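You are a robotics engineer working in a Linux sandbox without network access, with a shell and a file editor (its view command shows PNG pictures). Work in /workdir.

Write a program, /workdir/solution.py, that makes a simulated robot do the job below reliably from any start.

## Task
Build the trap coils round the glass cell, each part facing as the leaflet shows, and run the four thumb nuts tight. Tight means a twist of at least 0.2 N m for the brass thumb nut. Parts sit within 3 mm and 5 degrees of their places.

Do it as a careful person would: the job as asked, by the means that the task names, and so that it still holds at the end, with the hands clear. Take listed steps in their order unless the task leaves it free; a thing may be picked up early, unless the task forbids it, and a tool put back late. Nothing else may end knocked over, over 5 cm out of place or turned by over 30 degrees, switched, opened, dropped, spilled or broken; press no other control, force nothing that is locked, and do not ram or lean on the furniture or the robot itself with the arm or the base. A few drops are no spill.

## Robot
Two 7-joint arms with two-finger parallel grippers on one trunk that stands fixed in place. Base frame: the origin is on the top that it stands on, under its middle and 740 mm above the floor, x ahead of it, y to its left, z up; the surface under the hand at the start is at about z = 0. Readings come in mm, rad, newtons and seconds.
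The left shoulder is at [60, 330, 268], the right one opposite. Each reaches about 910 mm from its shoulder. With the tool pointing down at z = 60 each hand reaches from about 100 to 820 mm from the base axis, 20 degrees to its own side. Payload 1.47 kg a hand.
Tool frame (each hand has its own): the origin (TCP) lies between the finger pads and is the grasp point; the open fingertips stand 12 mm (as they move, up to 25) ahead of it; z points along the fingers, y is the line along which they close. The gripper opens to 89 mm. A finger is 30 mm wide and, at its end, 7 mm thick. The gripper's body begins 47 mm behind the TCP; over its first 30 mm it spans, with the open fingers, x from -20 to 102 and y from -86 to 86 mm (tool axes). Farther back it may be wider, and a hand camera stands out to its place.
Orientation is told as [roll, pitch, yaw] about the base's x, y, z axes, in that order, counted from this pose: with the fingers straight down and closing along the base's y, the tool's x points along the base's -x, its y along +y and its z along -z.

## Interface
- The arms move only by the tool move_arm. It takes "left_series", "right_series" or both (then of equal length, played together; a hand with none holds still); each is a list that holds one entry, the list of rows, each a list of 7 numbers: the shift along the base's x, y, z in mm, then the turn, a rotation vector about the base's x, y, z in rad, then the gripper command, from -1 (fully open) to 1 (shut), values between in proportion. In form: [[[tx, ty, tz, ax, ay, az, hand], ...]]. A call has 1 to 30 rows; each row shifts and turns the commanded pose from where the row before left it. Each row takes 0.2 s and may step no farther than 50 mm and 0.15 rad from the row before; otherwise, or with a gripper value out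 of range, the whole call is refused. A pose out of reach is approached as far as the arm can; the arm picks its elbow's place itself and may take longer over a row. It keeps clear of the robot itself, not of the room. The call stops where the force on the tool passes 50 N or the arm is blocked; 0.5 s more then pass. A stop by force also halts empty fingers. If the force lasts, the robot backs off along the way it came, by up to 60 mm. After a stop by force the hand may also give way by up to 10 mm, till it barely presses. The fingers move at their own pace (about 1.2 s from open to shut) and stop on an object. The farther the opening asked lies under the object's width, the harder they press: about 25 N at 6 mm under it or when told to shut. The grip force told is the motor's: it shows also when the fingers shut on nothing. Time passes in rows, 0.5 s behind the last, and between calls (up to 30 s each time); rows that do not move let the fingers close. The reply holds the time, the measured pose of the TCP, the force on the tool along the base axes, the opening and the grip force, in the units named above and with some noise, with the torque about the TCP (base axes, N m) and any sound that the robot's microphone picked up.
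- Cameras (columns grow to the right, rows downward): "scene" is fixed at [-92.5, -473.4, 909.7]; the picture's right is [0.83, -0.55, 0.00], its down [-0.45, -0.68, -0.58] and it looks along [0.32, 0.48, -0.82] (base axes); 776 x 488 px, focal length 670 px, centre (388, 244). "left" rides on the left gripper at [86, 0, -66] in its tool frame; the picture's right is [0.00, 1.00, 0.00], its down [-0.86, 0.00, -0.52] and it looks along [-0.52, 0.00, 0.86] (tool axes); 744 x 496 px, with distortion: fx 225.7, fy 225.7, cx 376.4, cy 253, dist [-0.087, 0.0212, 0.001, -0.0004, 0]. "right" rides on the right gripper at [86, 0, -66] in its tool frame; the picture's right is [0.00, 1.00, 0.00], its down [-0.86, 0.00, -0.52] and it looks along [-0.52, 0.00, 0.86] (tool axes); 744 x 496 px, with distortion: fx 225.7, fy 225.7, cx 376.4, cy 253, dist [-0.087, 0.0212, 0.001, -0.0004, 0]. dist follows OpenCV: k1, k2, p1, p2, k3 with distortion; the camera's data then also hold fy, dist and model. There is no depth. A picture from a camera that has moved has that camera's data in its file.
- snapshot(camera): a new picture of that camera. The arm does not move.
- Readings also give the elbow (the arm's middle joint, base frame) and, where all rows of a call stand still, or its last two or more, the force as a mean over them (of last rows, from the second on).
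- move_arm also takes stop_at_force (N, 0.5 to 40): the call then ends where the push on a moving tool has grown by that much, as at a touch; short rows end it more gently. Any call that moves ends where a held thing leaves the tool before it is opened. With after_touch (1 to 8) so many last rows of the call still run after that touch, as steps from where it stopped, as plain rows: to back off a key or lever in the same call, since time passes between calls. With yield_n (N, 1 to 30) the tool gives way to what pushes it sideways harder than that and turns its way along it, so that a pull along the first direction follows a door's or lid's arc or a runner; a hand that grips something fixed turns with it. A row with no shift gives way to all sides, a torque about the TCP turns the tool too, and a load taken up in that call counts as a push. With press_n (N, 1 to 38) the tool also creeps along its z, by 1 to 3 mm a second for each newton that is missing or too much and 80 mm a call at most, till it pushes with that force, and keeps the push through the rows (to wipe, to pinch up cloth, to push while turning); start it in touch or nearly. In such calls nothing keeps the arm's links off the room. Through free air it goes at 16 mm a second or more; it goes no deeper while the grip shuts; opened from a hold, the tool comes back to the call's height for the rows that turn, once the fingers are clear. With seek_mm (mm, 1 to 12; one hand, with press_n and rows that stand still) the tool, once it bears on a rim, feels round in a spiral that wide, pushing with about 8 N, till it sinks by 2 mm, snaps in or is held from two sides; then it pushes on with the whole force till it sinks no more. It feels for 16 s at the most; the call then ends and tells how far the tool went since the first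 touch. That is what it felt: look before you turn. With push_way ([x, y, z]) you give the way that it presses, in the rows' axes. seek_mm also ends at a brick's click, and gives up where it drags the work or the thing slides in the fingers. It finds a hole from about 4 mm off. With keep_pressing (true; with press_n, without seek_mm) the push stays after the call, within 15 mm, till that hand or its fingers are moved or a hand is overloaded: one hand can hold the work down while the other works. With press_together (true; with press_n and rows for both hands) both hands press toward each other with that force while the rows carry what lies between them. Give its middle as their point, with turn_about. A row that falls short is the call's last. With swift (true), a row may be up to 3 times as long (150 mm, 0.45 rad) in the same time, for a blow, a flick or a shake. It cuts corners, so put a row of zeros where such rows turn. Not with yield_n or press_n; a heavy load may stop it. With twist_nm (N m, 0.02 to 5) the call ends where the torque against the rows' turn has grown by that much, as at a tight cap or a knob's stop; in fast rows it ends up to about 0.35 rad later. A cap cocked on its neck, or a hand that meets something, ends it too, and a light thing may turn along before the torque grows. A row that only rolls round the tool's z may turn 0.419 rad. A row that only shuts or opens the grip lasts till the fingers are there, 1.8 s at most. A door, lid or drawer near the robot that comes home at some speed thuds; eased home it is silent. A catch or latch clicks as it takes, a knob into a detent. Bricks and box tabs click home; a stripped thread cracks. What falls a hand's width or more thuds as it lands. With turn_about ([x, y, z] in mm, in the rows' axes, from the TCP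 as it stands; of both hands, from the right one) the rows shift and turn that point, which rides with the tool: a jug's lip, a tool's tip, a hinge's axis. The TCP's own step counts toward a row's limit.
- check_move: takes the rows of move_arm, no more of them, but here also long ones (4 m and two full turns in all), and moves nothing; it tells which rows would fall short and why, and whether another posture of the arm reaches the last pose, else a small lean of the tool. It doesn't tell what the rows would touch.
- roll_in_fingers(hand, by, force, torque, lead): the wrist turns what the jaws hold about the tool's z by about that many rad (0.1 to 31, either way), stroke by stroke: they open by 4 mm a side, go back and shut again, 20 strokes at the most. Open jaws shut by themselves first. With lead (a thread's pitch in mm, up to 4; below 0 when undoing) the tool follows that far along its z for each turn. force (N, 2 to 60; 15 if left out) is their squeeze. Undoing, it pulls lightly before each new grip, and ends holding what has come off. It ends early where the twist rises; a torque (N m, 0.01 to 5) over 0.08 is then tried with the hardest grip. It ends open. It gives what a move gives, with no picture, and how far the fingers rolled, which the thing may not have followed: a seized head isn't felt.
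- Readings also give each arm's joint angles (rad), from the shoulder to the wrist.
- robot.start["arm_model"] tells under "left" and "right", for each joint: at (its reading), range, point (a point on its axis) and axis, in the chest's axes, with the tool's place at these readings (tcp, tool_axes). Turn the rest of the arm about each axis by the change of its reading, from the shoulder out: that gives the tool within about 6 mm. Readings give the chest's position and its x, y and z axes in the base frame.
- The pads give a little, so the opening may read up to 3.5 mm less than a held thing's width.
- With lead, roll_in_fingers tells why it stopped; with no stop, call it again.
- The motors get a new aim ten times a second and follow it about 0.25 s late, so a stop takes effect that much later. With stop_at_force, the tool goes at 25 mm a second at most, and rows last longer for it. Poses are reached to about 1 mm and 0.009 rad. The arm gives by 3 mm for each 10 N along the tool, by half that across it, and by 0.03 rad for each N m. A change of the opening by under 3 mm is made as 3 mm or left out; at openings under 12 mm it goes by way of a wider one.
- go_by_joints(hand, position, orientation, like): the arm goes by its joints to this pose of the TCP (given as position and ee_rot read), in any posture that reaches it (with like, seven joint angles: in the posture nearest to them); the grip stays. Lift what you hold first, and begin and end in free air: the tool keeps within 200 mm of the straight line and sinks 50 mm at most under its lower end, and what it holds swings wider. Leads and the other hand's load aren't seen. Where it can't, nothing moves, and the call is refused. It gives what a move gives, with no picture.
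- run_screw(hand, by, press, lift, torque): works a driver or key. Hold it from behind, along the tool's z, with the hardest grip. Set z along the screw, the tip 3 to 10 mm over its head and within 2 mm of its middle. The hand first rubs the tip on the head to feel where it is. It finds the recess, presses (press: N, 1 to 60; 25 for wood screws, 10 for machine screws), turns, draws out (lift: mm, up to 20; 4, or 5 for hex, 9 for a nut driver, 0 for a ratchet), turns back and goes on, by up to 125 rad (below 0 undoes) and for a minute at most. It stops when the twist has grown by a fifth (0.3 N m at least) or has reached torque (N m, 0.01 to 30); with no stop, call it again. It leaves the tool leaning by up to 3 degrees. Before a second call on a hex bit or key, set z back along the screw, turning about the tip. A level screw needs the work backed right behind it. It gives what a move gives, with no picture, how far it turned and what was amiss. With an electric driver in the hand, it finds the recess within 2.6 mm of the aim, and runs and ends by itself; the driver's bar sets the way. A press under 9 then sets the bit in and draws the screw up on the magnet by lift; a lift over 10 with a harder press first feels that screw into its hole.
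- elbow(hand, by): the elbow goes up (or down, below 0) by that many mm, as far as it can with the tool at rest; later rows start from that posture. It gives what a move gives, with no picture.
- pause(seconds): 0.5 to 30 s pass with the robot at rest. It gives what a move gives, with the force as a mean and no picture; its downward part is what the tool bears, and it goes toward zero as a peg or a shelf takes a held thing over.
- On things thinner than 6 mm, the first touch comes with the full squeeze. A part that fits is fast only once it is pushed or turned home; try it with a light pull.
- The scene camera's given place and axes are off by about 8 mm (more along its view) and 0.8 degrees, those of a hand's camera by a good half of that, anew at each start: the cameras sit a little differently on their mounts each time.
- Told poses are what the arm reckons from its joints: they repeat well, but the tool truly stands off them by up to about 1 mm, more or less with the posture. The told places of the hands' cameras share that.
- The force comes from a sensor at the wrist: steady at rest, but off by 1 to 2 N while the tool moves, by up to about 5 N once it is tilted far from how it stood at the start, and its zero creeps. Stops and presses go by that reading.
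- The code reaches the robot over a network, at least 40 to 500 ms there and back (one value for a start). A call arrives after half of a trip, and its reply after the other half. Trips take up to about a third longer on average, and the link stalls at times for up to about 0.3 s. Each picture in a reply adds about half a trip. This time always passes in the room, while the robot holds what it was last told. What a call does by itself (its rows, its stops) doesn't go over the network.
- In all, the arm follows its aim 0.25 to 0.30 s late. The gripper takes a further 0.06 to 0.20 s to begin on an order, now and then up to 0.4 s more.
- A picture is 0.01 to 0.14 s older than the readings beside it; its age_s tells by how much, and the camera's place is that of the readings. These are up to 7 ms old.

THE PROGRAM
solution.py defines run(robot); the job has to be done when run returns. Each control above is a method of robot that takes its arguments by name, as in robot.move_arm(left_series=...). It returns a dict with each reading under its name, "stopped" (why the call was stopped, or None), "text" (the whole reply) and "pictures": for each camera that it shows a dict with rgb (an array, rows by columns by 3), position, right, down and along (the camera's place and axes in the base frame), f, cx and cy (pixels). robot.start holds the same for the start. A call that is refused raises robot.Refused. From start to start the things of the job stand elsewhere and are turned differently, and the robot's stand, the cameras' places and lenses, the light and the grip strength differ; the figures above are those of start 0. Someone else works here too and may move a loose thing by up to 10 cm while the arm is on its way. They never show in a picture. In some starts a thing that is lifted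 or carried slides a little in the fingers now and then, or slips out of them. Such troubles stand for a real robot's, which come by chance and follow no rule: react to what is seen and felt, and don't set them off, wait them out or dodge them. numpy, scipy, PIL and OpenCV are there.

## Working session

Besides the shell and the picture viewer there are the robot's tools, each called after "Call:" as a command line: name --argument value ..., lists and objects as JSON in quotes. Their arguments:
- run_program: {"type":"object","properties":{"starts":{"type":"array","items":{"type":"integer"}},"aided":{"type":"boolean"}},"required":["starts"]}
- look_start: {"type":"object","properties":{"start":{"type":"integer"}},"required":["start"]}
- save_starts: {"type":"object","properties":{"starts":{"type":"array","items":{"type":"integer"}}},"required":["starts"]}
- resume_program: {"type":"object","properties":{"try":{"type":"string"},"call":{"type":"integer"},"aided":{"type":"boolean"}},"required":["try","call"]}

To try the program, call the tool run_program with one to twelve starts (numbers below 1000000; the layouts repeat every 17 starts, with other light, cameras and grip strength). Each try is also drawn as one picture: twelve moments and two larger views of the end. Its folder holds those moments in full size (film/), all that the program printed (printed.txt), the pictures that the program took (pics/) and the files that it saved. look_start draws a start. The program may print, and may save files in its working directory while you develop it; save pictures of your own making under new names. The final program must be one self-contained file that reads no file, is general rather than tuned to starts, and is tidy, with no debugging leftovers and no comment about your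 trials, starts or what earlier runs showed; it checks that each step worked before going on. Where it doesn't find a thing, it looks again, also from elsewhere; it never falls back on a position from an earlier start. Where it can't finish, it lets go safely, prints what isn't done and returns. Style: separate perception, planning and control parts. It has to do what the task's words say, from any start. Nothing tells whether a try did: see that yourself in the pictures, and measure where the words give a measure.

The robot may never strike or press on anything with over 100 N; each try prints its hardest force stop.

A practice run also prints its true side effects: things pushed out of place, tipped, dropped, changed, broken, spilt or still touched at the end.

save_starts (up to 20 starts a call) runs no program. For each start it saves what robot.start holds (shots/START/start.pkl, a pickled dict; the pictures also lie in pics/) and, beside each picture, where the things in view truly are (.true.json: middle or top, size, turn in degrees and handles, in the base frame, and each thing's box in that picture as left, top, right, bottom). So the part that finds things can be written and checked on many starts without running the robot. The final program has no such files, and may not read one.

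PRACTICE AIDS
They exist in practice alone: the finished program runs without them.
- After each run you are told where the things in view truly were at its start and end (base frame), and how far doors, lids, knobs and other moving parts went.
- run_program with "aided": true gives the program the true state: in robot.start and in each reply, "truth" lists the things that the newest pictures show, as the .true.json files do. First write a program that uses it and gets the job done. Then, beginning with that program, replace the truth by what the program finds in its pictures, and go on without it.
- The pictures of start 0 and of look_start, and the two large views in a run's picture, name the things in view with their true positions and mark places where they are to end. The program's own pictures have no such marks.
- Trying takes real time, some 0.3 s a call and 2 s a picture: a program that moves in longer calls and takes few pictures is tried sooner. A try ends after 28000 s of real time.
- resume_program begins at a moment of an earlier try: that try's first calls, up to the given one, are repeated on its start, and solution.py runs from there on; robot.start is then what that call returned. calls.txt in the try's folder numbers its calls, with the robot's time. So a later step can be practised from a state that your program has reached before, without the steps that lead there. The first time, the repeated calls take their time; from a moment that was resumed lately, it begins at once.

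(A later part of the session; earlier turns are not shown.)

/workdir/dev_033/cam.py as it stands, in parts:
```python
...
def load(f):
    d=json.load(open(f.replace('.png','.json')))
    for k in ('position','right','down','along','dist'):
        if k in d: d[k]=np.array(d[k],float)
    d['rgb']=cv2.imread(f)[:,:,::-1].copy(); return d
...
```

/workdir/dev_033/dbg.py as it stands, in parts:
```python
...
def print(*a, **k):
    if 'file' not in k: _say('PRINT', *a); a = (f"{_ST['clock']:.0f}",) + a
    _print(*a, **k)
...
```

Call:
run_program --starts '[89,90,91,92,93,94,95,96,97,98,99,100]'

```text
start 89: the program ran to its end; ended at 2068 s after 836 calls; force stops 0; side effects: none; picture: runs/034_start89/film.png
truly, at the start (base frame, mm): coil stand middle [385.0, 97.0, 57.0], turned -90.0 degrees; copper cooling plate middle [228.0, 279.0, 4.0], turned 11.0 degrees; red coil middle [276.0, -92.0, 10.0], turned -75.0 degrees; glass vacuum cell middle [248.0, 458.0, 22.0], turned 83.0 degrees; blue coil middle [430.0, -77.0, 10.0], turned -134.0 degrees; copper cooling plate middle [405.0, 345.0, 4.0], turned -92.0 degrees; black spacer middle [399.0, -294.0, 37.0], turned -158.0 degrees; black spacer middle [184.0, -172.0, 29.0], turned -98.0 degrees; black spacer middle [250.0, -334.0, 29.0], turned -23.0 degrees; black spacer middle [448.0, -351.0, 29.0], turned 1.0 degrees; brass thumb nut middle [185.0, 74.0, 8.0], turned -90.0 degrees; brass thumb nut middle [415.0, -225.0, 16.0], turned -13.0 degrees; brass thumb nut middle [128.0, -227.0, 8.0], turned -53.0 degrees; brass thumb nut middle [238.0, -203.0, 8.0], turned -78.0 degrees; peg board middle [390.0, -243.0, 12.0], turned -94.0 degrees; coil leaflet middle [619.0,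 90.0, 133.0], turned -90.0 degrees
truly, at the end (base frame, mm): coil stand middle [385.0, 97.0, 57.0], turned -89.0 degrees; copper cooling plate middle [364.0, 103.0, 101.0], turned -90.0 degrees; red coil middle [363.0, 93.0, 38.0], turned -89.0 degrees; glass vacuum cell middle [403.0, 97.0, 70.0], turned -90.0 degrees; blue coil middle [363.0, 92.0, 87.0], turned -90.0 degrees; copper cooling plate middle [364.0, 103.0, 25.0], turned -89.0 degrees; black spacer middle [324.0, 137.0, 63.0], turned -37.0 degrees; black spacer middle [405.0, 57.0, 63.0], turned 67.0 degrees; black spacer middle [324.0, 57.0, 63.0], turned 62.0 degrees; brass thumb nut middle [404.0, 57.0, 112.0], turned -102.0 degrees; brass thumb nut middle [404.0, 137.0, 112.0], turned -40.0 degrees; brass thumb nut middle [324.0, 136.0, 112.0], turned -83.0 degrees; brass thumb nut middle [324.0, 56.0, 112.0], turned -78.0 degrees; splitter cube middle [239.0, -832.0, 45.0], turned -90.0 degrees; mirror mount middle [171.0, -832.0, 49.0], turned -90.0 degrees; peg board middle [390.0, -243.0, 12.0], turned -94.0 degrees
Copper plate: the fingers came down on something.
Red coil: it slipped out of the fingers.
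Thumb nut: it slipped out of the fingers.
Thumb nut: things are no longer where they were.
Thumb nut: things are no longer where they were.
Thumb nut: things are no longer where they were.
The trap coils are built and the four thumb nuts are tight.

start 90: the program ran to its end; ended at 2459 s after 933 calls; force stops 0; side effects: none; picture: runs/034_start90/film.png
truly, at the start (base frame, mm): coil stand middle [321.0, -72.0, 57.0], turned -174.0 degrees; copper cooling plate middle [142.0, -18.0, 4.0], turned 58.0 degrees; red coil middle [292.0, -291.0, 10.0], turned -89.0 degrees; glass vacuum cell middle [430.0, 190.0, 22.0], turned 35.0 degrees; blue coil middle [435.0, -276.0, 10.0], turned -63.0 degrees; copper cooling plate middle [313.0, 130.0, 4.0], turned -91.0 degrees; black spacer middle [502.0, -375.0, 29.0], turned 147.0 degrees; black spacer middle [167.0, -492.0, 29.0], turned 139.0 degrees; black spacer middle [245.0, -491.0, 37.0], turned -11.0 degrees; black spacer middle [178.0, -237.0, 29.0], turned 103.0 degrees; brass thumb nut middle [378.0, -529.0, 8.0], turned -85.0 degrees; brass thumb nut middle [136.0, -432.0, 8.0], turned 48.0 degrees; brass thumb nut middle [399.0, -382.0, 9.0], turned -97.0 degrees; brass thumb nut middle [552.0, -421.0, 8.0], turned -157.0 degrees; coil leaflet middle [619.0, -110.0, 133.0], turned -90.0 degrees; peg board middle [340.0, -445.0, 12.0], turned -90.0 degrees
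truly, at the end (base frame, mm): coil stand middle [320.0, -72.0, 57.0], turned -174.0 degrees; copper cooling plate middle [325.0, -51.0, 101.0], turned -174.0 degrees; red coil middle [315.0, -51.0, 38.0], turned -174.0 degrees; glass vacuum cell middle [322.0, -90.0, 70.0], turned -173.0 degrees; blue coil middle [315.0, -52.0, 87.0], turned -174.0 degrees; copper cooling plate middle [325.0, -51.0, 25.0], turned -174.0 degrees; black spacer middle [363.0, -87.0, 63.0], turned 153.0 degrees; black spacer middle [283.0, -95.0, 63.0], turned 43.0 degrees; black spacer middle [275.0, -16.0, 63.0], turned 24.0 degrees; black spacer middle [354.0, -7.0, 63.0], turned 111.0 degrees; brass thumb nut middle [362.0, -87.0, 112.0], turned 16.0 degrees; brass thumb nut middle [282.0, -95.0, 112.0], turned 62.0 degrees; brass thumb nut middle [354.0, -8.0, 112.0], turned -67.0 degrees; brass thumb nut middle [274.0, -16.0, 112.0], turned -127.0 degrees; peg board middle [340.0, -445.0, 12.0], turned -90.0 degrees; scrap tray middle [275.0, 820.0, 13.0], turned -90.0 degrees
Spacer: it slipped out of the fingers.
Copper plate: the fingers came down on something.
One view is left out: the left hand has no clear way.
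Thumb nut: it slipped out of the fingers.
Thumb nut: things are no longer where they were.
Thumb nut: it slipped out of the fingers.
The trap coils are built and the four thumb nuts are tight.

start 91: the program ran to its end; ended at 1895 s after 787 calls; force stops 0; side effects: none; picture: runs/034_start91/film.png
truly, at the start (base frame, mm): coil stand middle [333.0, 114.0, 57.0], turned -85.0 degrees; copper cooling plate middle [239.0, 319.0, 4.0], turned -53.0 degrees; red coil middle [219.0, -85.0, 10.0], turned 11.0 degrees; glass vacuum cell middle [369.0, 473.0, 22.0], turned 87.0 degrees; blue coil middle [368.0, -65.0, 10.0], turned -88.0 degrees; copper cooling plate middle [418.0, 300.0, 4.0], turned 33.0 degrees; black spacer middle [514.0, -201.0, 29.0], turned 21.0 degrees; black spacer middle [120.0, -159.0, 29.0], turned -179.0 degrees; black spacer middle [382.0, -162.0, 29.0], turned 142.0 degrees; black spacer middle [477.0, 59.0, 29.0], turned -10.0 degrees; brass thumb nut middle [453.0, -243.0, 11.0], turned -33.0 degrees; brass thumb nut middle [170.0, 134.0, 8.0], turned -129.0 degrees; brass thumb nut middle [195.0, -290.0, 8.0], turned 28.0 degrees; brass thumb nut middle [443.0, -166.0, 8.0], turned 136.0 degrees; coil leaflet middle [619.0, 90.0, 133.0], turned -90.0 degrees; peg board middle [340.0, -245.0, 12.0], turned -90.0 degrees
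truly, at the end (base frame, mm): coil stand middle [333.0, 114.0, 57.0], turned -85.0 degrees; copper cooling plate middle [312.0, 118.0, 101.0], turned -86.0 degrees; red coil middle [313.0, 108.0, 38.0], turned -86.0 degrees; glass vacuum cell middle [351.0, 116.0, 70.0], turned -86.0 degrees; blue coil middle [312.0, 107.0, 87.0], turned -85.0 degrees; copper cooling plate middle [312.0, 118.0, 25.0], turned -86.0 degrees; black spacer middle [276.0, 70.0, 63.0], turned 71.0 degrees; black spacer middle [355.0, 76.0, 63.0], turned -173.0 degrees; black spacer middle [269.0, 149.0, 63.0], turned -123.0 degrees; black spacer middle [349.0, 156.0, 63.0], turned 40.0 degrees; brass thumb nut middle [355.0, 75.0, 112.0], turned -23.0 degrees; brass thumb nut middle [275.0, 69.0, 112.0], turned -157.0 degrees; brass thumb nut middle [269.0, 149.0, 112.0], turned 69.0 degrees; brass thumb nut middle [349.0, 155.0, 112.0], turned 95.0 degrees; splitter cube middle [239.0, -832.0, 45.0], turned -90.0 degrees; mirror mount middle [171.0, -832.0, 49.0], turned -90.0 degrees
Spacer: it doesn't go on.
The trap coils are built and the four thumb nuts are tight.

start 92: the program ran to its end; ended at 2289 s after 798 calls; force stops 0; side effects: none; picture: runs/034_start92/film.png
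truly, at the start (base frame, mm): coil stand middle [276.0, 140.0, 57.0], turned -90.0 degrees; copper cooling plate middle [342.0, 314.0, 4.0], turned 29.0 degrees; red coil middle [217.0, -9.0, 10.0], turned -96.0 degrees; glass vacuum cell middle [125.0, 200.0, 22.0], turned 168.0 degrees; blue coil middle [364.0, -17.0, 10.0], turned 172.0 degrees; copper cooling plate middle [234.0, 481.0, 4.0], turned 125.0 degrees; black spacer middle [350.0, -189.0, 37.0], turned -94.0 degrees; black spacer middle [418.0, -295.0, 29.0], turned 59.0 degrees; black spacer middle [471.0, -126.0, 29.0], turned -149.0 degrees; black spacer middle [251.0, -167.0, 37.0], turned -141.0 degrees; brass thumb nut middle [407.0, 145.0, 8.0], turned 174.0 degrees; brass thumb nut middle [249.0, -102.0, 8.0], turned -15.0 degrees; brass thumb nut middle [322.0, -115.0, 8.0], turned 46.0 degrees; brass thumb nut middle [533.0, -150.0, 8.0], turned -68.0 degrees; coil leaflet middle [556.0, 171.0, 133.0], turned -90.0 degrees; peg board middle [290.0, -195.0, 12.0], turned -90.0 degrees
truly, at the end (base frame, mm): coil stand middle [276.0, 140.0, 57.0], turned -90.0 degrees; copper cooling plate middle [254.0, 146.0, 25.0], turned -90.0 degrees; red coil middle [254.0, 135.0, 38.0], turned -90.0 degrees; glass vacuum cell middle [294.0, 140.0, 70.0], turned -90.0 degrees; blue coil middle [255.0, 137.0, 87.0], turned -90.0 degrees; copper cooling plate middle [254.0, 147.0, 101.0], turned -90.0 degrees; black spacer middle [215.0, 101.0, 63.0], turned -48.0 degrees; black spacer middle [215.0, 180.0, 63.0], turned -172.0 degrees; black spacer middle [295.0, 100.0, 63.0], turned 157.0 degrees; black spacer middle [295.0, 180.0, 63.0], turned -98.0 degrees; brass thumb nut middle [295.0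, 100.0, 112.0], turned 56.0 degrees; brass thumb nut middle [295.0, 180.0, 112.0], turned 3.0 degrees; brass thumb nut middle [215.0, 180.0, 112.0], turned 58.0 degrees; brass thumb nut middle [215.0, 100.0, 112.0], turned -37.0 degrees; splitter cube middle [189.0, -782.0, 45.0], turned -90.0 degrees; mirror mount middle [121.0, -782.0, 49.0], turned -90.0 degrees
Glass cell: things are no longer where they were.
Spacer: it slipped out of the fingers.
Spacer: it doesn't go on.
Copper plate: it slipped out of the fingers.
The trap coils are built and the four thumb nuts are tight.

start 93: the program ran to its end; ended at 2211 s after 868 calls; force stops 0; side effects: none; picture: runs/034_start93/film.png
truly, at the start (base frame, mm): coil stand middle [326.0, -110.0, 57.0], turned -90.0 degrees; copper cooling plate middle [162.0, -60.0, 4.0], turned -79.0 degrees; red coil middle [263.0, -263.0, 10.0], turned -86.0 degrees; glass vacuum cell middle [331.0, 335.0, 22.0], turned 132.0 degrees; blue coil middle [405.0, -275.0, 10.0], turned 98.0 degrees; copper cooling plate middle [381.0, 82.0, 4.0], turned 56.0 degrees; black spacer middle [275.0, -360.0, 29.0], turned -79.0 degrees; black spacer middle [594.0, -375.0, 29.0], turned 108.0 degrees; black spacer middle [158.0, -496.0, 29.0], turned -162.0 degrees; black spacer middle [483.0, -177.0, 29.0], turned 84.0 degrees; brass thumb nut middle [388.0, -378.0, 8.0], turned -89.0 degrees; brass thumb nut middle [296.0, -434.0, 16.0], turned 52.0 degrees; brass thumb nut middle [169.0, -220.0, 8.0], turned 1.0 degrees; coil leaflet middle [619.0, -110.0, 133.0], turned -90.0 degrees; peg board middle [352.0, -475.0, 12.0], turned -104.0 degrees
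truly, at the end (base frame, mm): coil stand middle [326.0, -110.0, 57.0], turned -90.0 degrees; copper cooling plate middle [305.0, -103.0, 25.0], turned -90.0 degrees; red coil middle [305.0, -113.0, 38.0], turned -90.0 degrees; glass vacuum cell middle [344.0, -109.0, 70.0], turned -91.0 degrees; blue coil middle [306.0, -114.0, 87.0], turned -90.0 degrees; copper cooling plate middle [305.0, -104.0, 101.0], turned -90.0 degrees; black spacer middle [265.0, -150.0, 63.0], turned -21.0 degrees; black spacer middle [265.0, -69.0, 63.0], turned -56.0 degrees; black spacer middle [345.0, -149.0, 63.0], turned -47.0 degrees; black spacer middle [345.0, -70.0, 63.0], turned 114.0 degrees; brass thumb nut middle [265.0, -150.0, 112.0], turned -64.0 degrees; brass thumb nut middle [345.0, -150.0, 112.0], turned -69.0 degrees; brass thumb nut middle [345.0, -70.0, 112.0], turned -75.0 degrees; brass thumb nut middle [265.0, -70.0, 112.0], turned 77.0 degrees; peg board middle [352.0, -475.0, 12.0], turned -104.0 degrees; scrap tray middle [275.0, 820.0, 13.0], turned -90.0 degrees
Spacer: the fingers came down on something.
Spacer: it slipped out of the fingers.
Thumb nut: it slipped out of the fingers.
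Thumb nut: it has shifted in the fingers.
Thumb nut: things are no longer where they were.
The trap coils are built and the four thumb nuts are tight.

start 94: the program ran to its end; ended at 1845 s after 672 calls; force stops 0; side effects: none; picture: runs/034_start94/film.png
truly, at the start (base frame, mm): coil stand middle [389.0, 89.0, 57.0], turned -57.0 degrees; copper cooling plate middle [155.0, 227.0, 4.0], turned 7.0 degrees; red coil middle [134.0, 5.0, 10.0], turned -169.0 degrees; glass vacuum cell middle [241.0, 453.0, 22.0], turned 98.0 degrees; blue coil middle [397.0, -110.0, 10.0], turned -27.0 degrees; copper cooling plate middle [420.0, 302.0, 4.0], turned -78.0 degrees; black spacer middle [400.0, -233.0, 37.0], turned -167.0 degrees; black spacer middle [156.0, -312.0, 29.0], turned 71.0 degrees; black spacer middle [506.0, -218.0, 29.0], turned -51.0 degrees; black spacer middle [290.0, -361.0, 29.0], turned -92.0 degrees; brass thumb nut middle [331.0, -332.0, 8.0], turned 168.0 degrees; brass thumb nut middle [566.0, -261.0, 8.0], turned -5.0 degrees; brass thumb nut middle [442.0, -387.0, 8.0], turned 67.0 degrees; peg board middle [340.0, -245.0, 12.0], turned -90.0 degrees; coil leaflet middle [617.0, 116.0, 133.0], turned -90.0 degrees
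truly, at the end (base frame, mm): coil stand middle [389.0, 89.0, 57.0], turned -58.0 degrees; copper cooling plate middle [368.0, 82.0, 101.0], turned -58.0 degrees; red coil middle [374.0, 74.0, 38.0], turned -58.0 degrees; glass vacuum cell middle [405.0, 98.0, 70.0], turned -58.0 degrees; blue coil middle [374.0, 73.0, 87.0], turned -58.0 degrees; copper cooling plate middle [369.0, 82.0, 25.0], turned -57.0 degrees; black spacer middle [359.0, 23.0, 63.0], turned -105.0 degrees; black spacer middle [428.0, 65.0, 63.0], turned -1.0 degrees; black spacer middle [384.0, 133.0, 63.0], turned 40.0 degrees; black spacer middle [316.0, 90.0, 63.0], turned -80.0 degrees; brass thumb nut middle [427.0, 65.0, 112.0], turned -102.0 degrees; brass thumb nut middle [317.0, 90.0, 112.0], turned -72.0 degrees; brass thumb nut middle [384.0, 133.0, 112.0], turned 2.0 degrees; brass thumb nut middle [359.0, 22.0, 112.0], turned 99.0 degrees; splitter cube middle [239.0, -832.0, 45.0], turned -90.0 degrees; mirror mount middle [171.0, -832.0, 49.0], turned -90.0 degrees
Spacer: it slipped out of the fingers.
Spacer: it slipped out of the fingers.
The trap coils are built and the four thumb nuts are tight.

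start 95: the program ran to its end; ended at 1995 s after 713 calls; force stops 0; side effects: none; picture: runs/034_start95/film.png
truly, at the start (base frame, mm): coil stand middle [345.0, -18.0, 57.0], turned -106.0 degrees; copper cooling plate middle [279.0, 201.0, 4.0], turned -2.0 degrees; red coil middle [274.0, -211.0, 10.0], turned -102.0 degrees; glass vacuum cell middle [120.0, 74.0, 22.0], turned -1.0 degrees; blue coil middle [419.0, -188.0, 10.0], turned -88.0 degrees; copper cooling plate middle [435.0, 214.0, 4.0], turned -75.0 degrees; black spacer middle [433.0, -341.0, 37.0], turned 75.0 degrees; black spacer middle [132.0, -405.0, 29.0], turned 54.0 degrees; black spacer middle [464.0, -459.0, 29.0], turned 46.0 degrees; black spacer middle [59.0, -110.0, 29.0], turned -52.0 degrees; brass thumb nut middle [327.0, -502.0, 8.0], turned 168.0 degrees; brass thumb nut middle [597.0, -278.0, 8.0], turned -6.0 degrees; brass thumb nut middle [496.0, -364.0, 8.0], turned -100.0 degrees; brass thumb nut middle [410.0, -461.0, 8.0], turned 106.0 degrees; coil leaflet middle [619.0, -10.0, 133.0], turned -90.0 degrees; peg board middle [340.0, -345.0, 12.0], turned -90.0 degrees
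truly, at the end (base frame, mm): coil stand middle [345.0, -18.0, 57.0], turned -106.0 degrees; copper cooling plate middle [327.0, -7.0, 101.0], turned -106.0 degrees; red coil middle [323.0, -16.0, 38.0], turned -106.0 degrees; glass vacuum cell middle [363.0, -23.0, 70.0], turned -105.0 degrees; blue coil middle [324.0, -16.0, 87.0], turned -105.0 degrees; copper cooling plate middle [326.0, -7.0, 25.0], turned -106.0 degrees; black spacer middle [275.0, -40.0, 63.0], turned 129.0 degrees; black spacer middle [353.0, -62.0, 63.0], turned -6.0 degrees; black spacer middle [374.0, 15.0, 63.0], turned 139.0 degrees; black spacer middle [297.0, 37.0, 63.0], turned 67.0 degrees; brass thumb nut middle [276.0, -41.0, 112.0], turned -135.0 degrees; brass thumb nut middle [353.0, -62.0, 112.0], turned 98.0 degrees; brass thumb nut middle [374.0, 15.0, 112.0], turned -84.0 degrees; brass thumb nut middle [297.0, 37.0, 112.0], turned 149.0 degrees; peg board middle [340.0, -345.0, 12.0], turned -90.0 degrees
Copper plate: it slipped out of the fingers.
Copper plate: the fingers didn't close on it.
Red coil: it slipped out of the fingers.
Copper plate: it slipped out of the fingers.
The trap coils are built and the four thumb nuts are tight.

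start 96: the program ran to its end; ended at 2174 s after 913 calls; force stops 0; side effects: none; picture: runs/034_start96/film.png
truly, at the start (base frame, mm): coil stand middle [359.0, 90.0, 57.0], turned -76.0 degrees; copper cooling plate middle [70.0, 153.0, 4.0], turned -43.0 degrees; red coil middle [183.0, -78.0, 10.0], turned 14.0 degrees; glass vacuum cell middle [227.0, 350.0, 22.0], turned 168.0 degrees; blue coil middle [343.0, -104.0, 10.0], turned -111.0 degrees; copper cooling plate middle [464.0, 401.0, 4.0], turned -125.0 degrees; black spacer middle [185.0, -170.0, 29.0], turned -28.0 degrees; black spacer middle [600.0, -178.0, 29.0], turned 31.0 degrees; black spacer middle [565.0, -315.0, 29.0], turned 37.0 degrees; black spacer middle [485.0, -66.0, 29.0], turned -98.0 degrees; brass thumb nut middle [469.0, -139.0, 8.0], turned 78.0 degrees; brass thumb nut middle [434.0, -359.0, 8.0], turned 75.0 degrees; brass thumb nut middle [265.0, -372.0, 8.0], turned 65.0 degrees; brass thumb nut middle [283.0, -240.0, 16.0], turned 96.0 degrees; coil leaflet middle [619.0, 90.0, 133.0], turned -90.0 degrees; peg board middle [340.0, -245.0, 12.0], turned -90.0 degrees
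truly, at the end (base frame, mm): coil stand middle [359.0, 90.0, 57.0], turned -76.0 degrees; copper cooling plate middle [337.0, 92.0, 101.0], turned -76.0 degrees; red coil middle [340.0, 82.0, 38.0], turned -76.0 degrees; glass vacuum cell middle [377.0, 95.0, 70.0], turned -76.0 degrees; blue coil middle [340.0, 81.0, 87.0], turned -76.0 degrees; copper cooling plate middle [337.0, 91.0, 25.0], turned -76.0 degrees; black spacer middle [387.0, 55.0, 63.0], turned -147.0 degrees; black spacer middle [290.0, 115.0, 63.0], turned -122.0 degrees; black spacer middle [309.0, 37.0, 63.0], turned 95.0 degrees; black spacer middle [369.0, 134.0, 63.0], turned -115.0 degrees; brass thumb nut middle [368.0, 133.0, 112.0], turned 50.0 degrees; brass thumb nut middle [310.0, 37.0, 112.0], turned 105.0 degrees; brass thumb nut middle [387.0, 56.0, 112.0], turned 94.0 degrees; brass thumb nut middle [290.0, 114.0, 112.0], turned 93.0 degrees; splitter cube middle [239.0, -832.0, 45.0], turned -90.0 degrees; mirror mount middle [171.0, -832.0, 49.0], turned -90.0 degrees
Glass cell: it doesn't go on.
The trap coils are built and the four thumb nuts are tight.

start 97: the program ran to its end; ended at 1673 s after 653 calls; force stops 0; side effects: none; picture: runs/034_start97/film.png
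truly, at the start (base frame, mm): coil stand middle [362.0, 108.0, 57.0], turned -178.0 degrees; copper cooling plate middle [157.0, 195.0, 4.0], turned -89.0 degrees; red coil middle [240.0, -71.0, 10.0], turned 91.0 degrees; glass vacuum cell middle [202.0, 404.0, 22.0], turned 20.0 degrees; blue coil middle [187.0, 54.0, 10.0], turned 6.0 degrees; copper cooling plate middle [406.0, 423.0, 4.0], turned 119.0 degrees; black spacer middle [345.0, -328.0, 29.0], turned -148.0 degrees; black spacer middle [459.0, -355.0, 29.0], turned 35.0 degrees; black spacer middle [376.0, -37.0, 29.0], turned 102.0 degrees; black spacer middle [218.0, -302.0, 29.0], turned -128.0 degrees; brass thumb nut middle [562.0, -217.0, 8.0], turned -3.0 degrees; brass thumb nut middle [309.0, -380.0, 8.0], turned 150.0 degrees; brass thumb nut middle [293.0, -162.0, 11.0], turned 145.0 degrees; brass thumb nut middle [344.0, -174.0, 16.0], turned 92.0 degrees; peg board middle [372.0, -217.0, 12.0], turned -87.0 degrees; coil leaflet middle [614.0, 50.0, 133.0], turned -90.0 degrees
truly, at the end (base frame, mm): coil stand middle [363.0, 108.0, 57.0], turned -178.0 degrees; copper cooling plate middle [369.0, 128.0, 101.0], turned -178.0 degrees; red coil middle [358.0, 128.0, 38.0], turned -177.0 degrees; glass vacuum cell middle [364.0, 89.0, 70.0], turned -178.0 degrees; blue coil middle [358.0, 129.0, 87.0], turned -177.0 degrees; copper cooling plate middle [368.0, 128.0, 25.0], turned -178.0 degrees; black spacer middle [404.0, 90.0, 63.0], turned -131.0 degrees; black spacer middle [320.0, 167.0, 63.0], turned 120.0 degrees; black spacer middle [324.0, 87.0, 63.0], turned -140.0 degrees; brass thumb nut middle [400.0, 170.0, 112.0], turned 114.0 degrees; brass thumb nut middle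 [320.0, 167.0, 112.0], turned -166.0 degrees; brass thumb nut middle [323.0, 87.0, 112.0], turned 145.0 degrees; brass thumb nut middle [403.0, 90.0, 112.0], turned 97.0 degrees; splitter cube middle [239.0, -832.0, 45.0], turned -90.0 degrees; mirror mount middle [171.0, -832.0, 49.0], turned -90.0 degrees; peg board middle [372.0, -217.0, 12.0], turned -87.0 degrees
The trap coils are built and the four thumb nuts are tight.

start 98: the program ran to its end; ended at 1806 s after 693 calls; force stops 0; side effects: none; picture: runs/034_start98/film.png
truly, at the start (base frame, mm): coil stand middle [413.0, 90.0, 57.0], turned 166.0 degrees; copper cooling plate middle [219.0, 198.0, 4.0], turned -20.0 degrees; red coil middle [275.0, -89.0, 10.0], turned -90.0 degrees; glass vacuum cell middle [393.0, 408.0, 22.0], turned 44.0 degrees; blue coil middle [419.0, -108.0, 10.0], turned -19.0 degrees; copper cooling plate middle [370.0, 279.0, 4.0], turned 173.0 degrees; black spacer middle [204.0, -252.0, 29.0], turned 29.0 degrees; black spacer middle [252.0, -313.0, 37.0], turned 24.0 degrees; black spacer middle [487.0, -293.0, 7.0], turned 85.0 degrees; black spacer middle [331.0, -239.0, 37.0], turned -27.0 degrees; brass thumb nut middle [187.0, 51.0, 8.0], turned 113.0 degrees; brass thumb nut middle [87.0, -9.0, 8.0], turned -117.0 degrees; brass thumb nut middle [321.0, -277.0, 16.0], turned 99.0 degrees; brass thumb nut middle [270.0, -243.0, 16.0], turned -137.0 degrees; coil leaflet middle [619.0, 90.0, 133.0], turned -90.0 degrees; peg board middle [352.0, -281.0, 12.0], turned -89.0 degrees
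truly, at the end (base frame, mm): coil stand middle [413.0, 90.0, 57.0], turned 166.0 degrees; copper cooling plate middle [424.0, 108.0, 101.0], turned 166.0 degrees; red coil middle [414.0, 111.0, 38.0], turned 166.0 degrees; glass vacuum cell middle [409.0, 72.0, 70.0], turned 166.0 degrees; blue coil middle [414.0, 111.0, 87.0], turned 166.0 degrees; copper cooling plate middle [424.0, 108.0, 25.0], turned 166.0 degrees; black spacer middle [447.0, 62.0, 63.0], turned 165.0 degrees; black spacer middle [466.0, 139.0, 63.0], turned -38.0 degrees; black spacer middle [370.0, 80.0, 63.0], turned -128.0 degrees; black spacer middle [388.0, 159.0, 63.0], turned 97.0 degrees; brass thumb nut middle [389.0, 158.0, 112.0], turned 93.0 degrees; brass thumb nut middle [370.0, 81.0, 112.0], turned 168.0 degrees; brass thumb nut middle [466.0, 140.0, 112.0], turned 33.0 degrees; brass thumb nut middle [447.0, 62.0, 112.0], turned -135.0 degrees; peg board middle [352.0, -281.0, 12.0], turned -89.0 degrees; splitter cube middle [239.0, -832.0, 45.0], turned -90.0 degrees
Thumb nut: it slipped out of the fingers.
The trap coils are built and the four thumb nuts are tight.

start 99: the program ran to its end; ended at 1717 s after 646 calls; force stops 0; side effects: none; picture: runs/034_start99/film.png
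truly, at the start (base frame, mm): coil stand middle [345.0, -91.0, 57.0], turned -179.0 degrees; red coil middle [287.0, -310.0, 10.0], turned -85.0 degrees; glass vacuum cell middle [373.0, 268.0, 22.0], turned 26.0 degrees; blue coil middle [421.0, -321.0, 10.0], turned 179.0 degrees; copper cooling plate middle [425.0, 80.0, 4.0], turned -90.0 degrees; black spacer middle [462.0, -419.0, 29.0], turned 173.0 degrees; black spacer middle [192.0, -198.0, 29.0], turned 145.0 degrees; black spacer middle [224.0, -471.0, 37.0], turned 16.0 degrees; black spacer middle [364.0, -431.0, 37.0], turned -170.0 degrees; brass thumb nut middle [519.0, -500.0, 8.0], turned -118.0 degrees; brass thumb nut middle [423.0, -229.0, 8.0], turned -136.0 degrees; brass thumb nut middle [226.0, -43.0, 8.0], turned -102.0 degrees; brass thumb nut middle [124.0, -435.0, 8.0], turned -156.0 degrees; coil leaflet middle [596.0, -95.0, 133.0], turned -92.0 degrees; peg board middle [312.0, -440.0, 12.0], turned -91.0 degrees; splitter cube middle [239.0, -1032.0, 45.0], turned -90.0 degrees
truly, at the end (base frame, mm): coil stand middle [345.0, -91.0, 57.0], turned -179.0 degrees; copper cooling plate middle [350.0, -70.0, 101.0], turned -179.0 degrees; red coil middle [340.0, -70.0, 38.0], turned -178.0 degrees; glass vacuum cell middle [345.0, -110.0, 70.0], turned -178.0 degrees; blue coil middle [340.0, -69.0, 87.0], turned -178.0 degrees; copper cooling plate middle [351.0, -70.0, 25.0], turned -179.0 degrees; black spacer middle [303.0, -31.0, 63.0], turned 175.0 degrees; black spacer middle [306.0, -111.0, 63.0], turned 86.0 degrees; black spacer middle [383.0, -28.0, 63.0], turned 112.0 degrees; black spacer middle [386.0, -109.0, 63.0], turned -155.0 degrees; brass thumb nut middle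 [303.0, -31.0, 112.0], turned -86.0 degrees; brass thumb nut middle [385.0, -109.0, 112.0], turned -162.0 degrees; brass thumb nut middle [383.0, -29.0, 112.0], turned -11.0 degrees; brass thumb nut middle [305.0, -111.0, 112.0], turned -79.0 degrees; peg board middle [312.0, -440.0, 12.0], turned -91.0 degrees; scrap tray middle [275.0, 820.0, 13.0], turned -90.0 degrees
The trap coils are built and the four thumb nuts are tight.

start 100: the program ran to its end; ended at 1848 s after 679 calls; force stops 0; side effects: none; picture: runs/034_start100/film.png
truly, at the start (base frame, mm): coil stand middle [217.0, 194.0, 57.0], turned 1.0 degrees; copper cooling plate middle [272.0, 404.0, 4.0], turned -38.0 degrees; red coil middle [286.0, 8.0, 10.0], turned -82.0 degrees; glass vacuum cell middle [232.0, 567.0, 22.0], turned 117.0 degrees; blue coil middle [428.0, -7.0, 10.0], turned -107.0 degrees; copper cooling plate middle [417.0, 343.0, 4.0], turned -85.0 degrees; black spacer middle [366.0, -171.0, 37.0], turned 178.0 degrees; black spacer middle [142.0, -245.0, 29.0], turned 90.0 degrees; black spacer middle [471.0, -96.0, 29.0], turned 2.0 degrees; black spacer middle [390.0, -278.0, 29.0], turned 14.0 degrees; brass thumb nut middle [625.0, -130.0, 8.0], turned -4.0 degrees; brass thumb nut middle [170.0, -130.0, 8.0], turned -65.0 degrees; brass thumb nut middle [511.0, -185.0, 8.0], turned -35.0 degrees; coil leaflet middle [619.0, 190.0, 133.0], turned -90.0 degrees; peg board middle [340.0, -145.0, 12.0], turned -90.0 degrees
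truly, at the end (base frame, mm): coil stand middle [217.0, 194.0, 57.0], turned 1.0 degrees; copper cooling plate middle [211.0, 173.0, 101.0], turned 1.0 degrees; red coil middle [222.0, 173.0, 38.0], turned 1.0 degrees; glass vacuum cell middle [217.0, 212.0, 70.0], turned 1.0 degrees; blue coil middle [222.0, 173.0, 87.0], turned 1.0 degrees; copper cooling plate middle [212.0, 173.0, 25.0], turned 1.0 degrees; black spacer middle [177.0, 212.0, 63.0], turned 133.0 degrees; black spacer middle [257.0, 214.0, 63.0], turned 31.0 degrees; black spacer middle [258.0, 133.0, 63.0], turned 112.0 degrees; black spacer middle [178.0, 132.0, 63.0], turned 44.0 degrees; brass thumb nut middle [257.0, 214.0, 112.0], turned -56.0 degrees; brass thumb nut middle [178.0, 132.0, 112.0], turned 129.0 degrees; brass thumb nut middle [258.0, 134.0, 112.0], turned -81.0 degrees; brass thumb nut middle [177.0, 212.0, 112.0], turned -65.0 degrees; splitter cube middle [239.0, -732.0, 45.0], turned -90.0 degrees; mirror mount middle [171.0, -732.0, 49.0], turned -90.0 degrees
One view is left out: the right hand was stopped on its way.
One view is left out: the right hand was stopped on its way.
The trap coils are built and the four thumb nuts are tight.
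```

View /workdir/runs/034_start89/film.png

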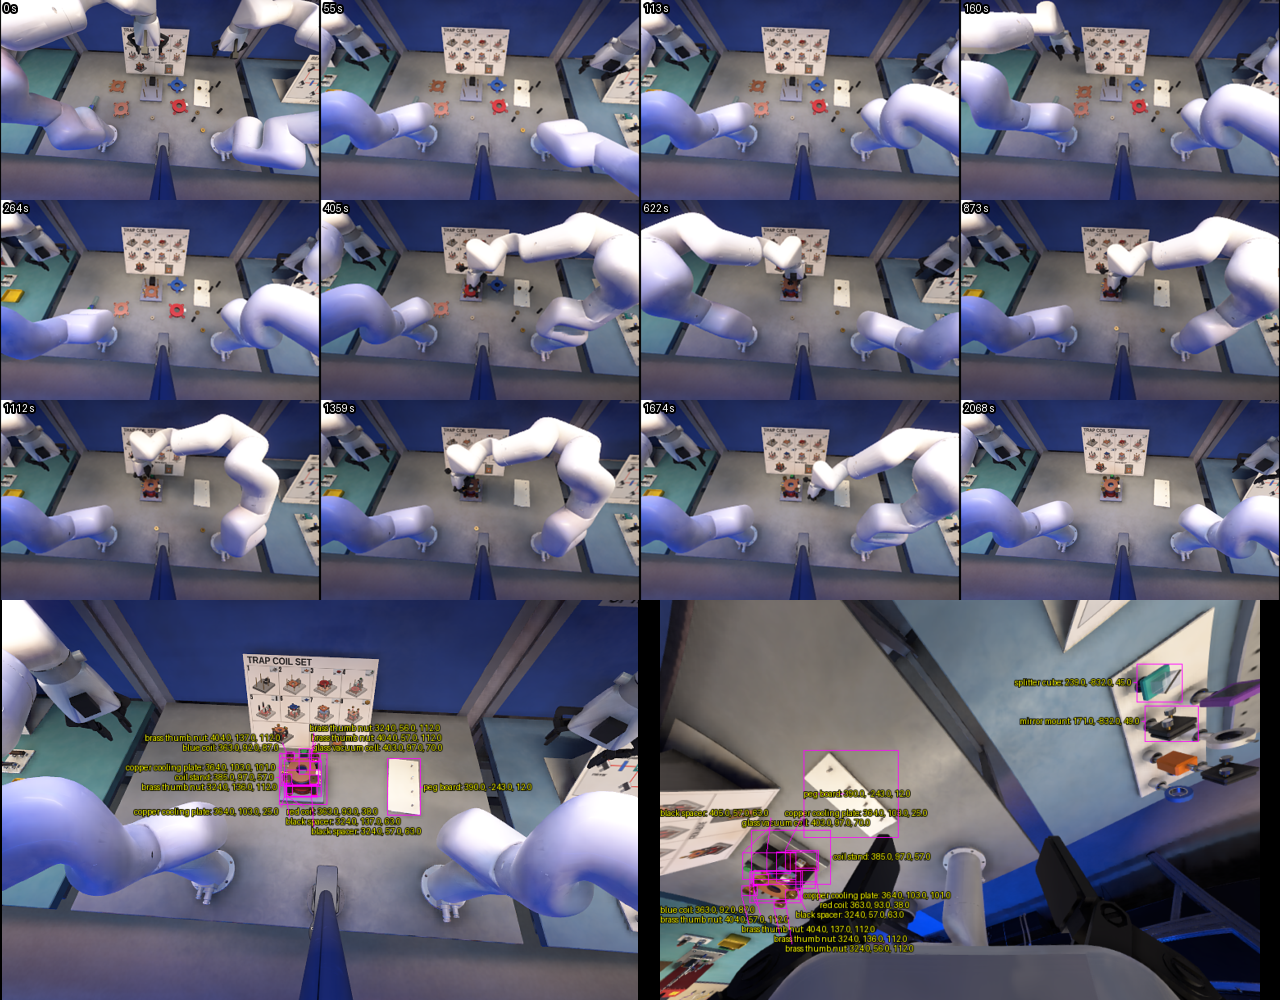

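View /workdir/runs/034_start97/film.png

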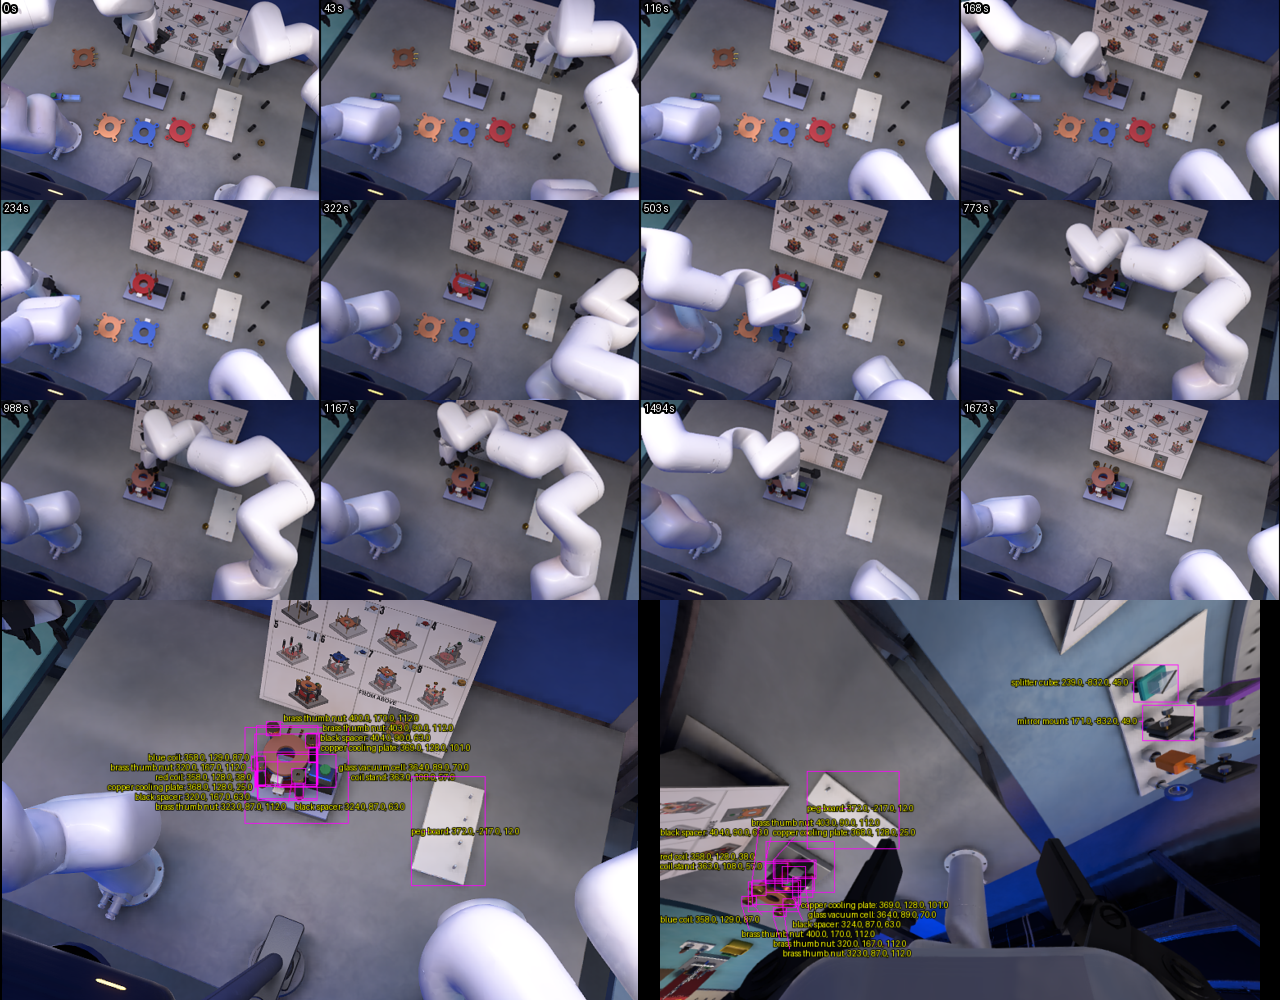

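```bash
cd /workdir && cp solution.py dev_033/solution_034.py && cp dev/p4.py dev_033/p4_034.py && ls runs/034_start100 runs/034_start100/film && ls runs/034_start100/pics | wc -l && head -60 runs/034_start100/calls.txt | cut -c1-220
```

```text
runs/034_start100:
calls.txt
film
film.png
pics
printed.txt
solution.py

runs/034_start100/film:
00_0s.png
01_51s.png
02_99s.png
03_165s.png
04_259s.png
05_396s.png
06_545s.png
07_786s.png
08_1021s.png
09_1313s.png
10_1575s.png
11_1848s.png
140
1 6.3 s move_arm
2 12.6 s move_arm
3 19.0 s move_arm
4 19.9 s move_arm
5 20.1 s snapshot
6 23.9 s move_arm
7 24.8 s move_arm
8 24.9 s snapshot
9 28.1 s move_arm
10 29.1 s move_arm
11 29.3 s snapshot
12 33.2 s move_arm
13 34.1 s move_arm
14 34.2 s snapshot
15 35.7 s move_arm
16 37.5 s go_by_joints
17 40.1 s move_arm
18 41.0 s move_arm
19 41.2 s snapshot
20 44.5 s move_arm
21 45.5 s move_arm
22 45.6 s snapshot
23 50.6 s move_arm
24 57.0 s move_arm
25 57.9 s move_arm
26 58.0 s snapshot
27 61.9 s move_arm
28 62.8 s move_arm
29 63.0 s snapshot
30 66.2 s move_arm
31 67.3 s move_arm
32 67.5 s snapshot
33 71.3 s move_arm
34 72.2 s move_arm
35 72.4 s snapshot
36 75.0 s move_arm
37 76.0 s move_arm
38 76.2 s snapshot
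39 79.6 s move_arm
40 80.5 s move_arm
41 80.7 s snapshot
42 94.1 s move_arm
43 95.0 s move_arm
44 95.2 s snapshot
45 98.4 s move_arm
46 99.3 s move_arm
47 99.5 s snapshot
48 105.7 s move_arm
49 109.6 s go_by_joints
50 115.7 s move_arm
51 116.7 s move_arm
52 122.9 s move_arm
53 129.3 s move_arm
54 130.2 s move_arm
55 130.3 s snapshot
56 133.5 s move_arm
57 134.4 s move_arm
58 134.6 s snapshot
59 139.4 s move_arm
60 143.4 s move_arm
```

```bash
cd /workdir && python3 - <<'E'
import glob,json,numpy as np,cv2
rows=[]
for n,c in ((89,(364,97,63)),(97,(362,128,63))):
    fs=sorted(glob.glob(f'runs/034_start{n}/pics/*.png'))[-4:]
    print(fs)
    row=[]
    for f in fs:
        im=cv2.imread(f); j=json.load(open(f[:-4]+'.json'))
        d=np.array(c)-np.array(j['position']); z=d@np.array(j['along'])
        u=j['cx']+j['f']*(d@np.array(j['right']))/z; v=j['cy']+j['f']*(d@np.array(j['down']))/z
        crop=cv2.getRectSubPix(im,(170,170),(float(u),float(v)))
        row.append(cv2.resize(crop,(425,425),interpolation=cv2.INTER_CUBIC))
    rows.append(np.hstack(row))
cv2.imwrite('pics/end034.png',np.vstack(rows))
E
cat runs/034_start100/printed.txt; awk '{d=$2-p; p=$2; if (NR>60 && NR<100) printf "%s:%s(%.0f) ", $1,$4,d}' runs/034_start100/calls.txt; grep -v -E "move_arm$|snapshot$|roll_in_fingers$|check_move$" runs/034_start100/calls.txt
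```

```text
['runs/034_start89/pics/891_right.png', 'runs/034_start89/pics/894_right.png', 'runs/034_start89/pics/897_right.png', 'runs/034_start89/pics/900_right.png']
['runs/034_start97/pics/701_right.png', 'runs/034_start97/pics/705_right.png', 'runs/034_start97/pics/708_right.png', 'runs/034_start97/pics/711_right.png']
One view is left out: the right hand was stopped on its way.
One view is left out: the right hand was stopped on its way.
The trap coils are built and the four thumb nuts are tight.
61:move_arm(1) 62:snapshot(0) 63:move_arm(4) 64:move_arm(6) 65:move_arm(2) 66:snapshot(0) 67:move_arm(8) 68:check_move(0) 69:move_arm(4) 70:move_arm(3) 71:move_arm(1) 72:snapshot(0) 73:move_arm(4) 74:move_arm(1) 75:move_arm(1) 76:move_arm(1) 77:move_arm(1) 78:move_arm(1) 79:move_arm(1) 80:move_arm(1) 81:move_arm(1) 82:move_arm(2) 83:move_arm(6) 84:move_arm(1) 85:snapshot(0) 86:move_arm(2) 87:move_arm(1) 88:move_arm(1) 89:move_arm(1) 90:move_arm(1) 91:move_arm(1) 92:move_arm(1) 93:move_arm(2) 94:move_arm(4) 95:move_arm(2) 96:move_arm(1) 97:move_arm(2) 98:move_arm(1) 99:move_arm(1) 16 37.5 s go_by_joints
49 109.6 s go_by_joints
186 348.3 s go_by_joints
407 739.2 s elbow
415 793.4 s elbow
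421 844.3 s elbow
464 965.2 s elbow
469 1029.0 s elbow
586 1478.8 s elbow
594 1531.9 s elbow
599 1582.0 s elbow
610 1658.2 s elbow
```

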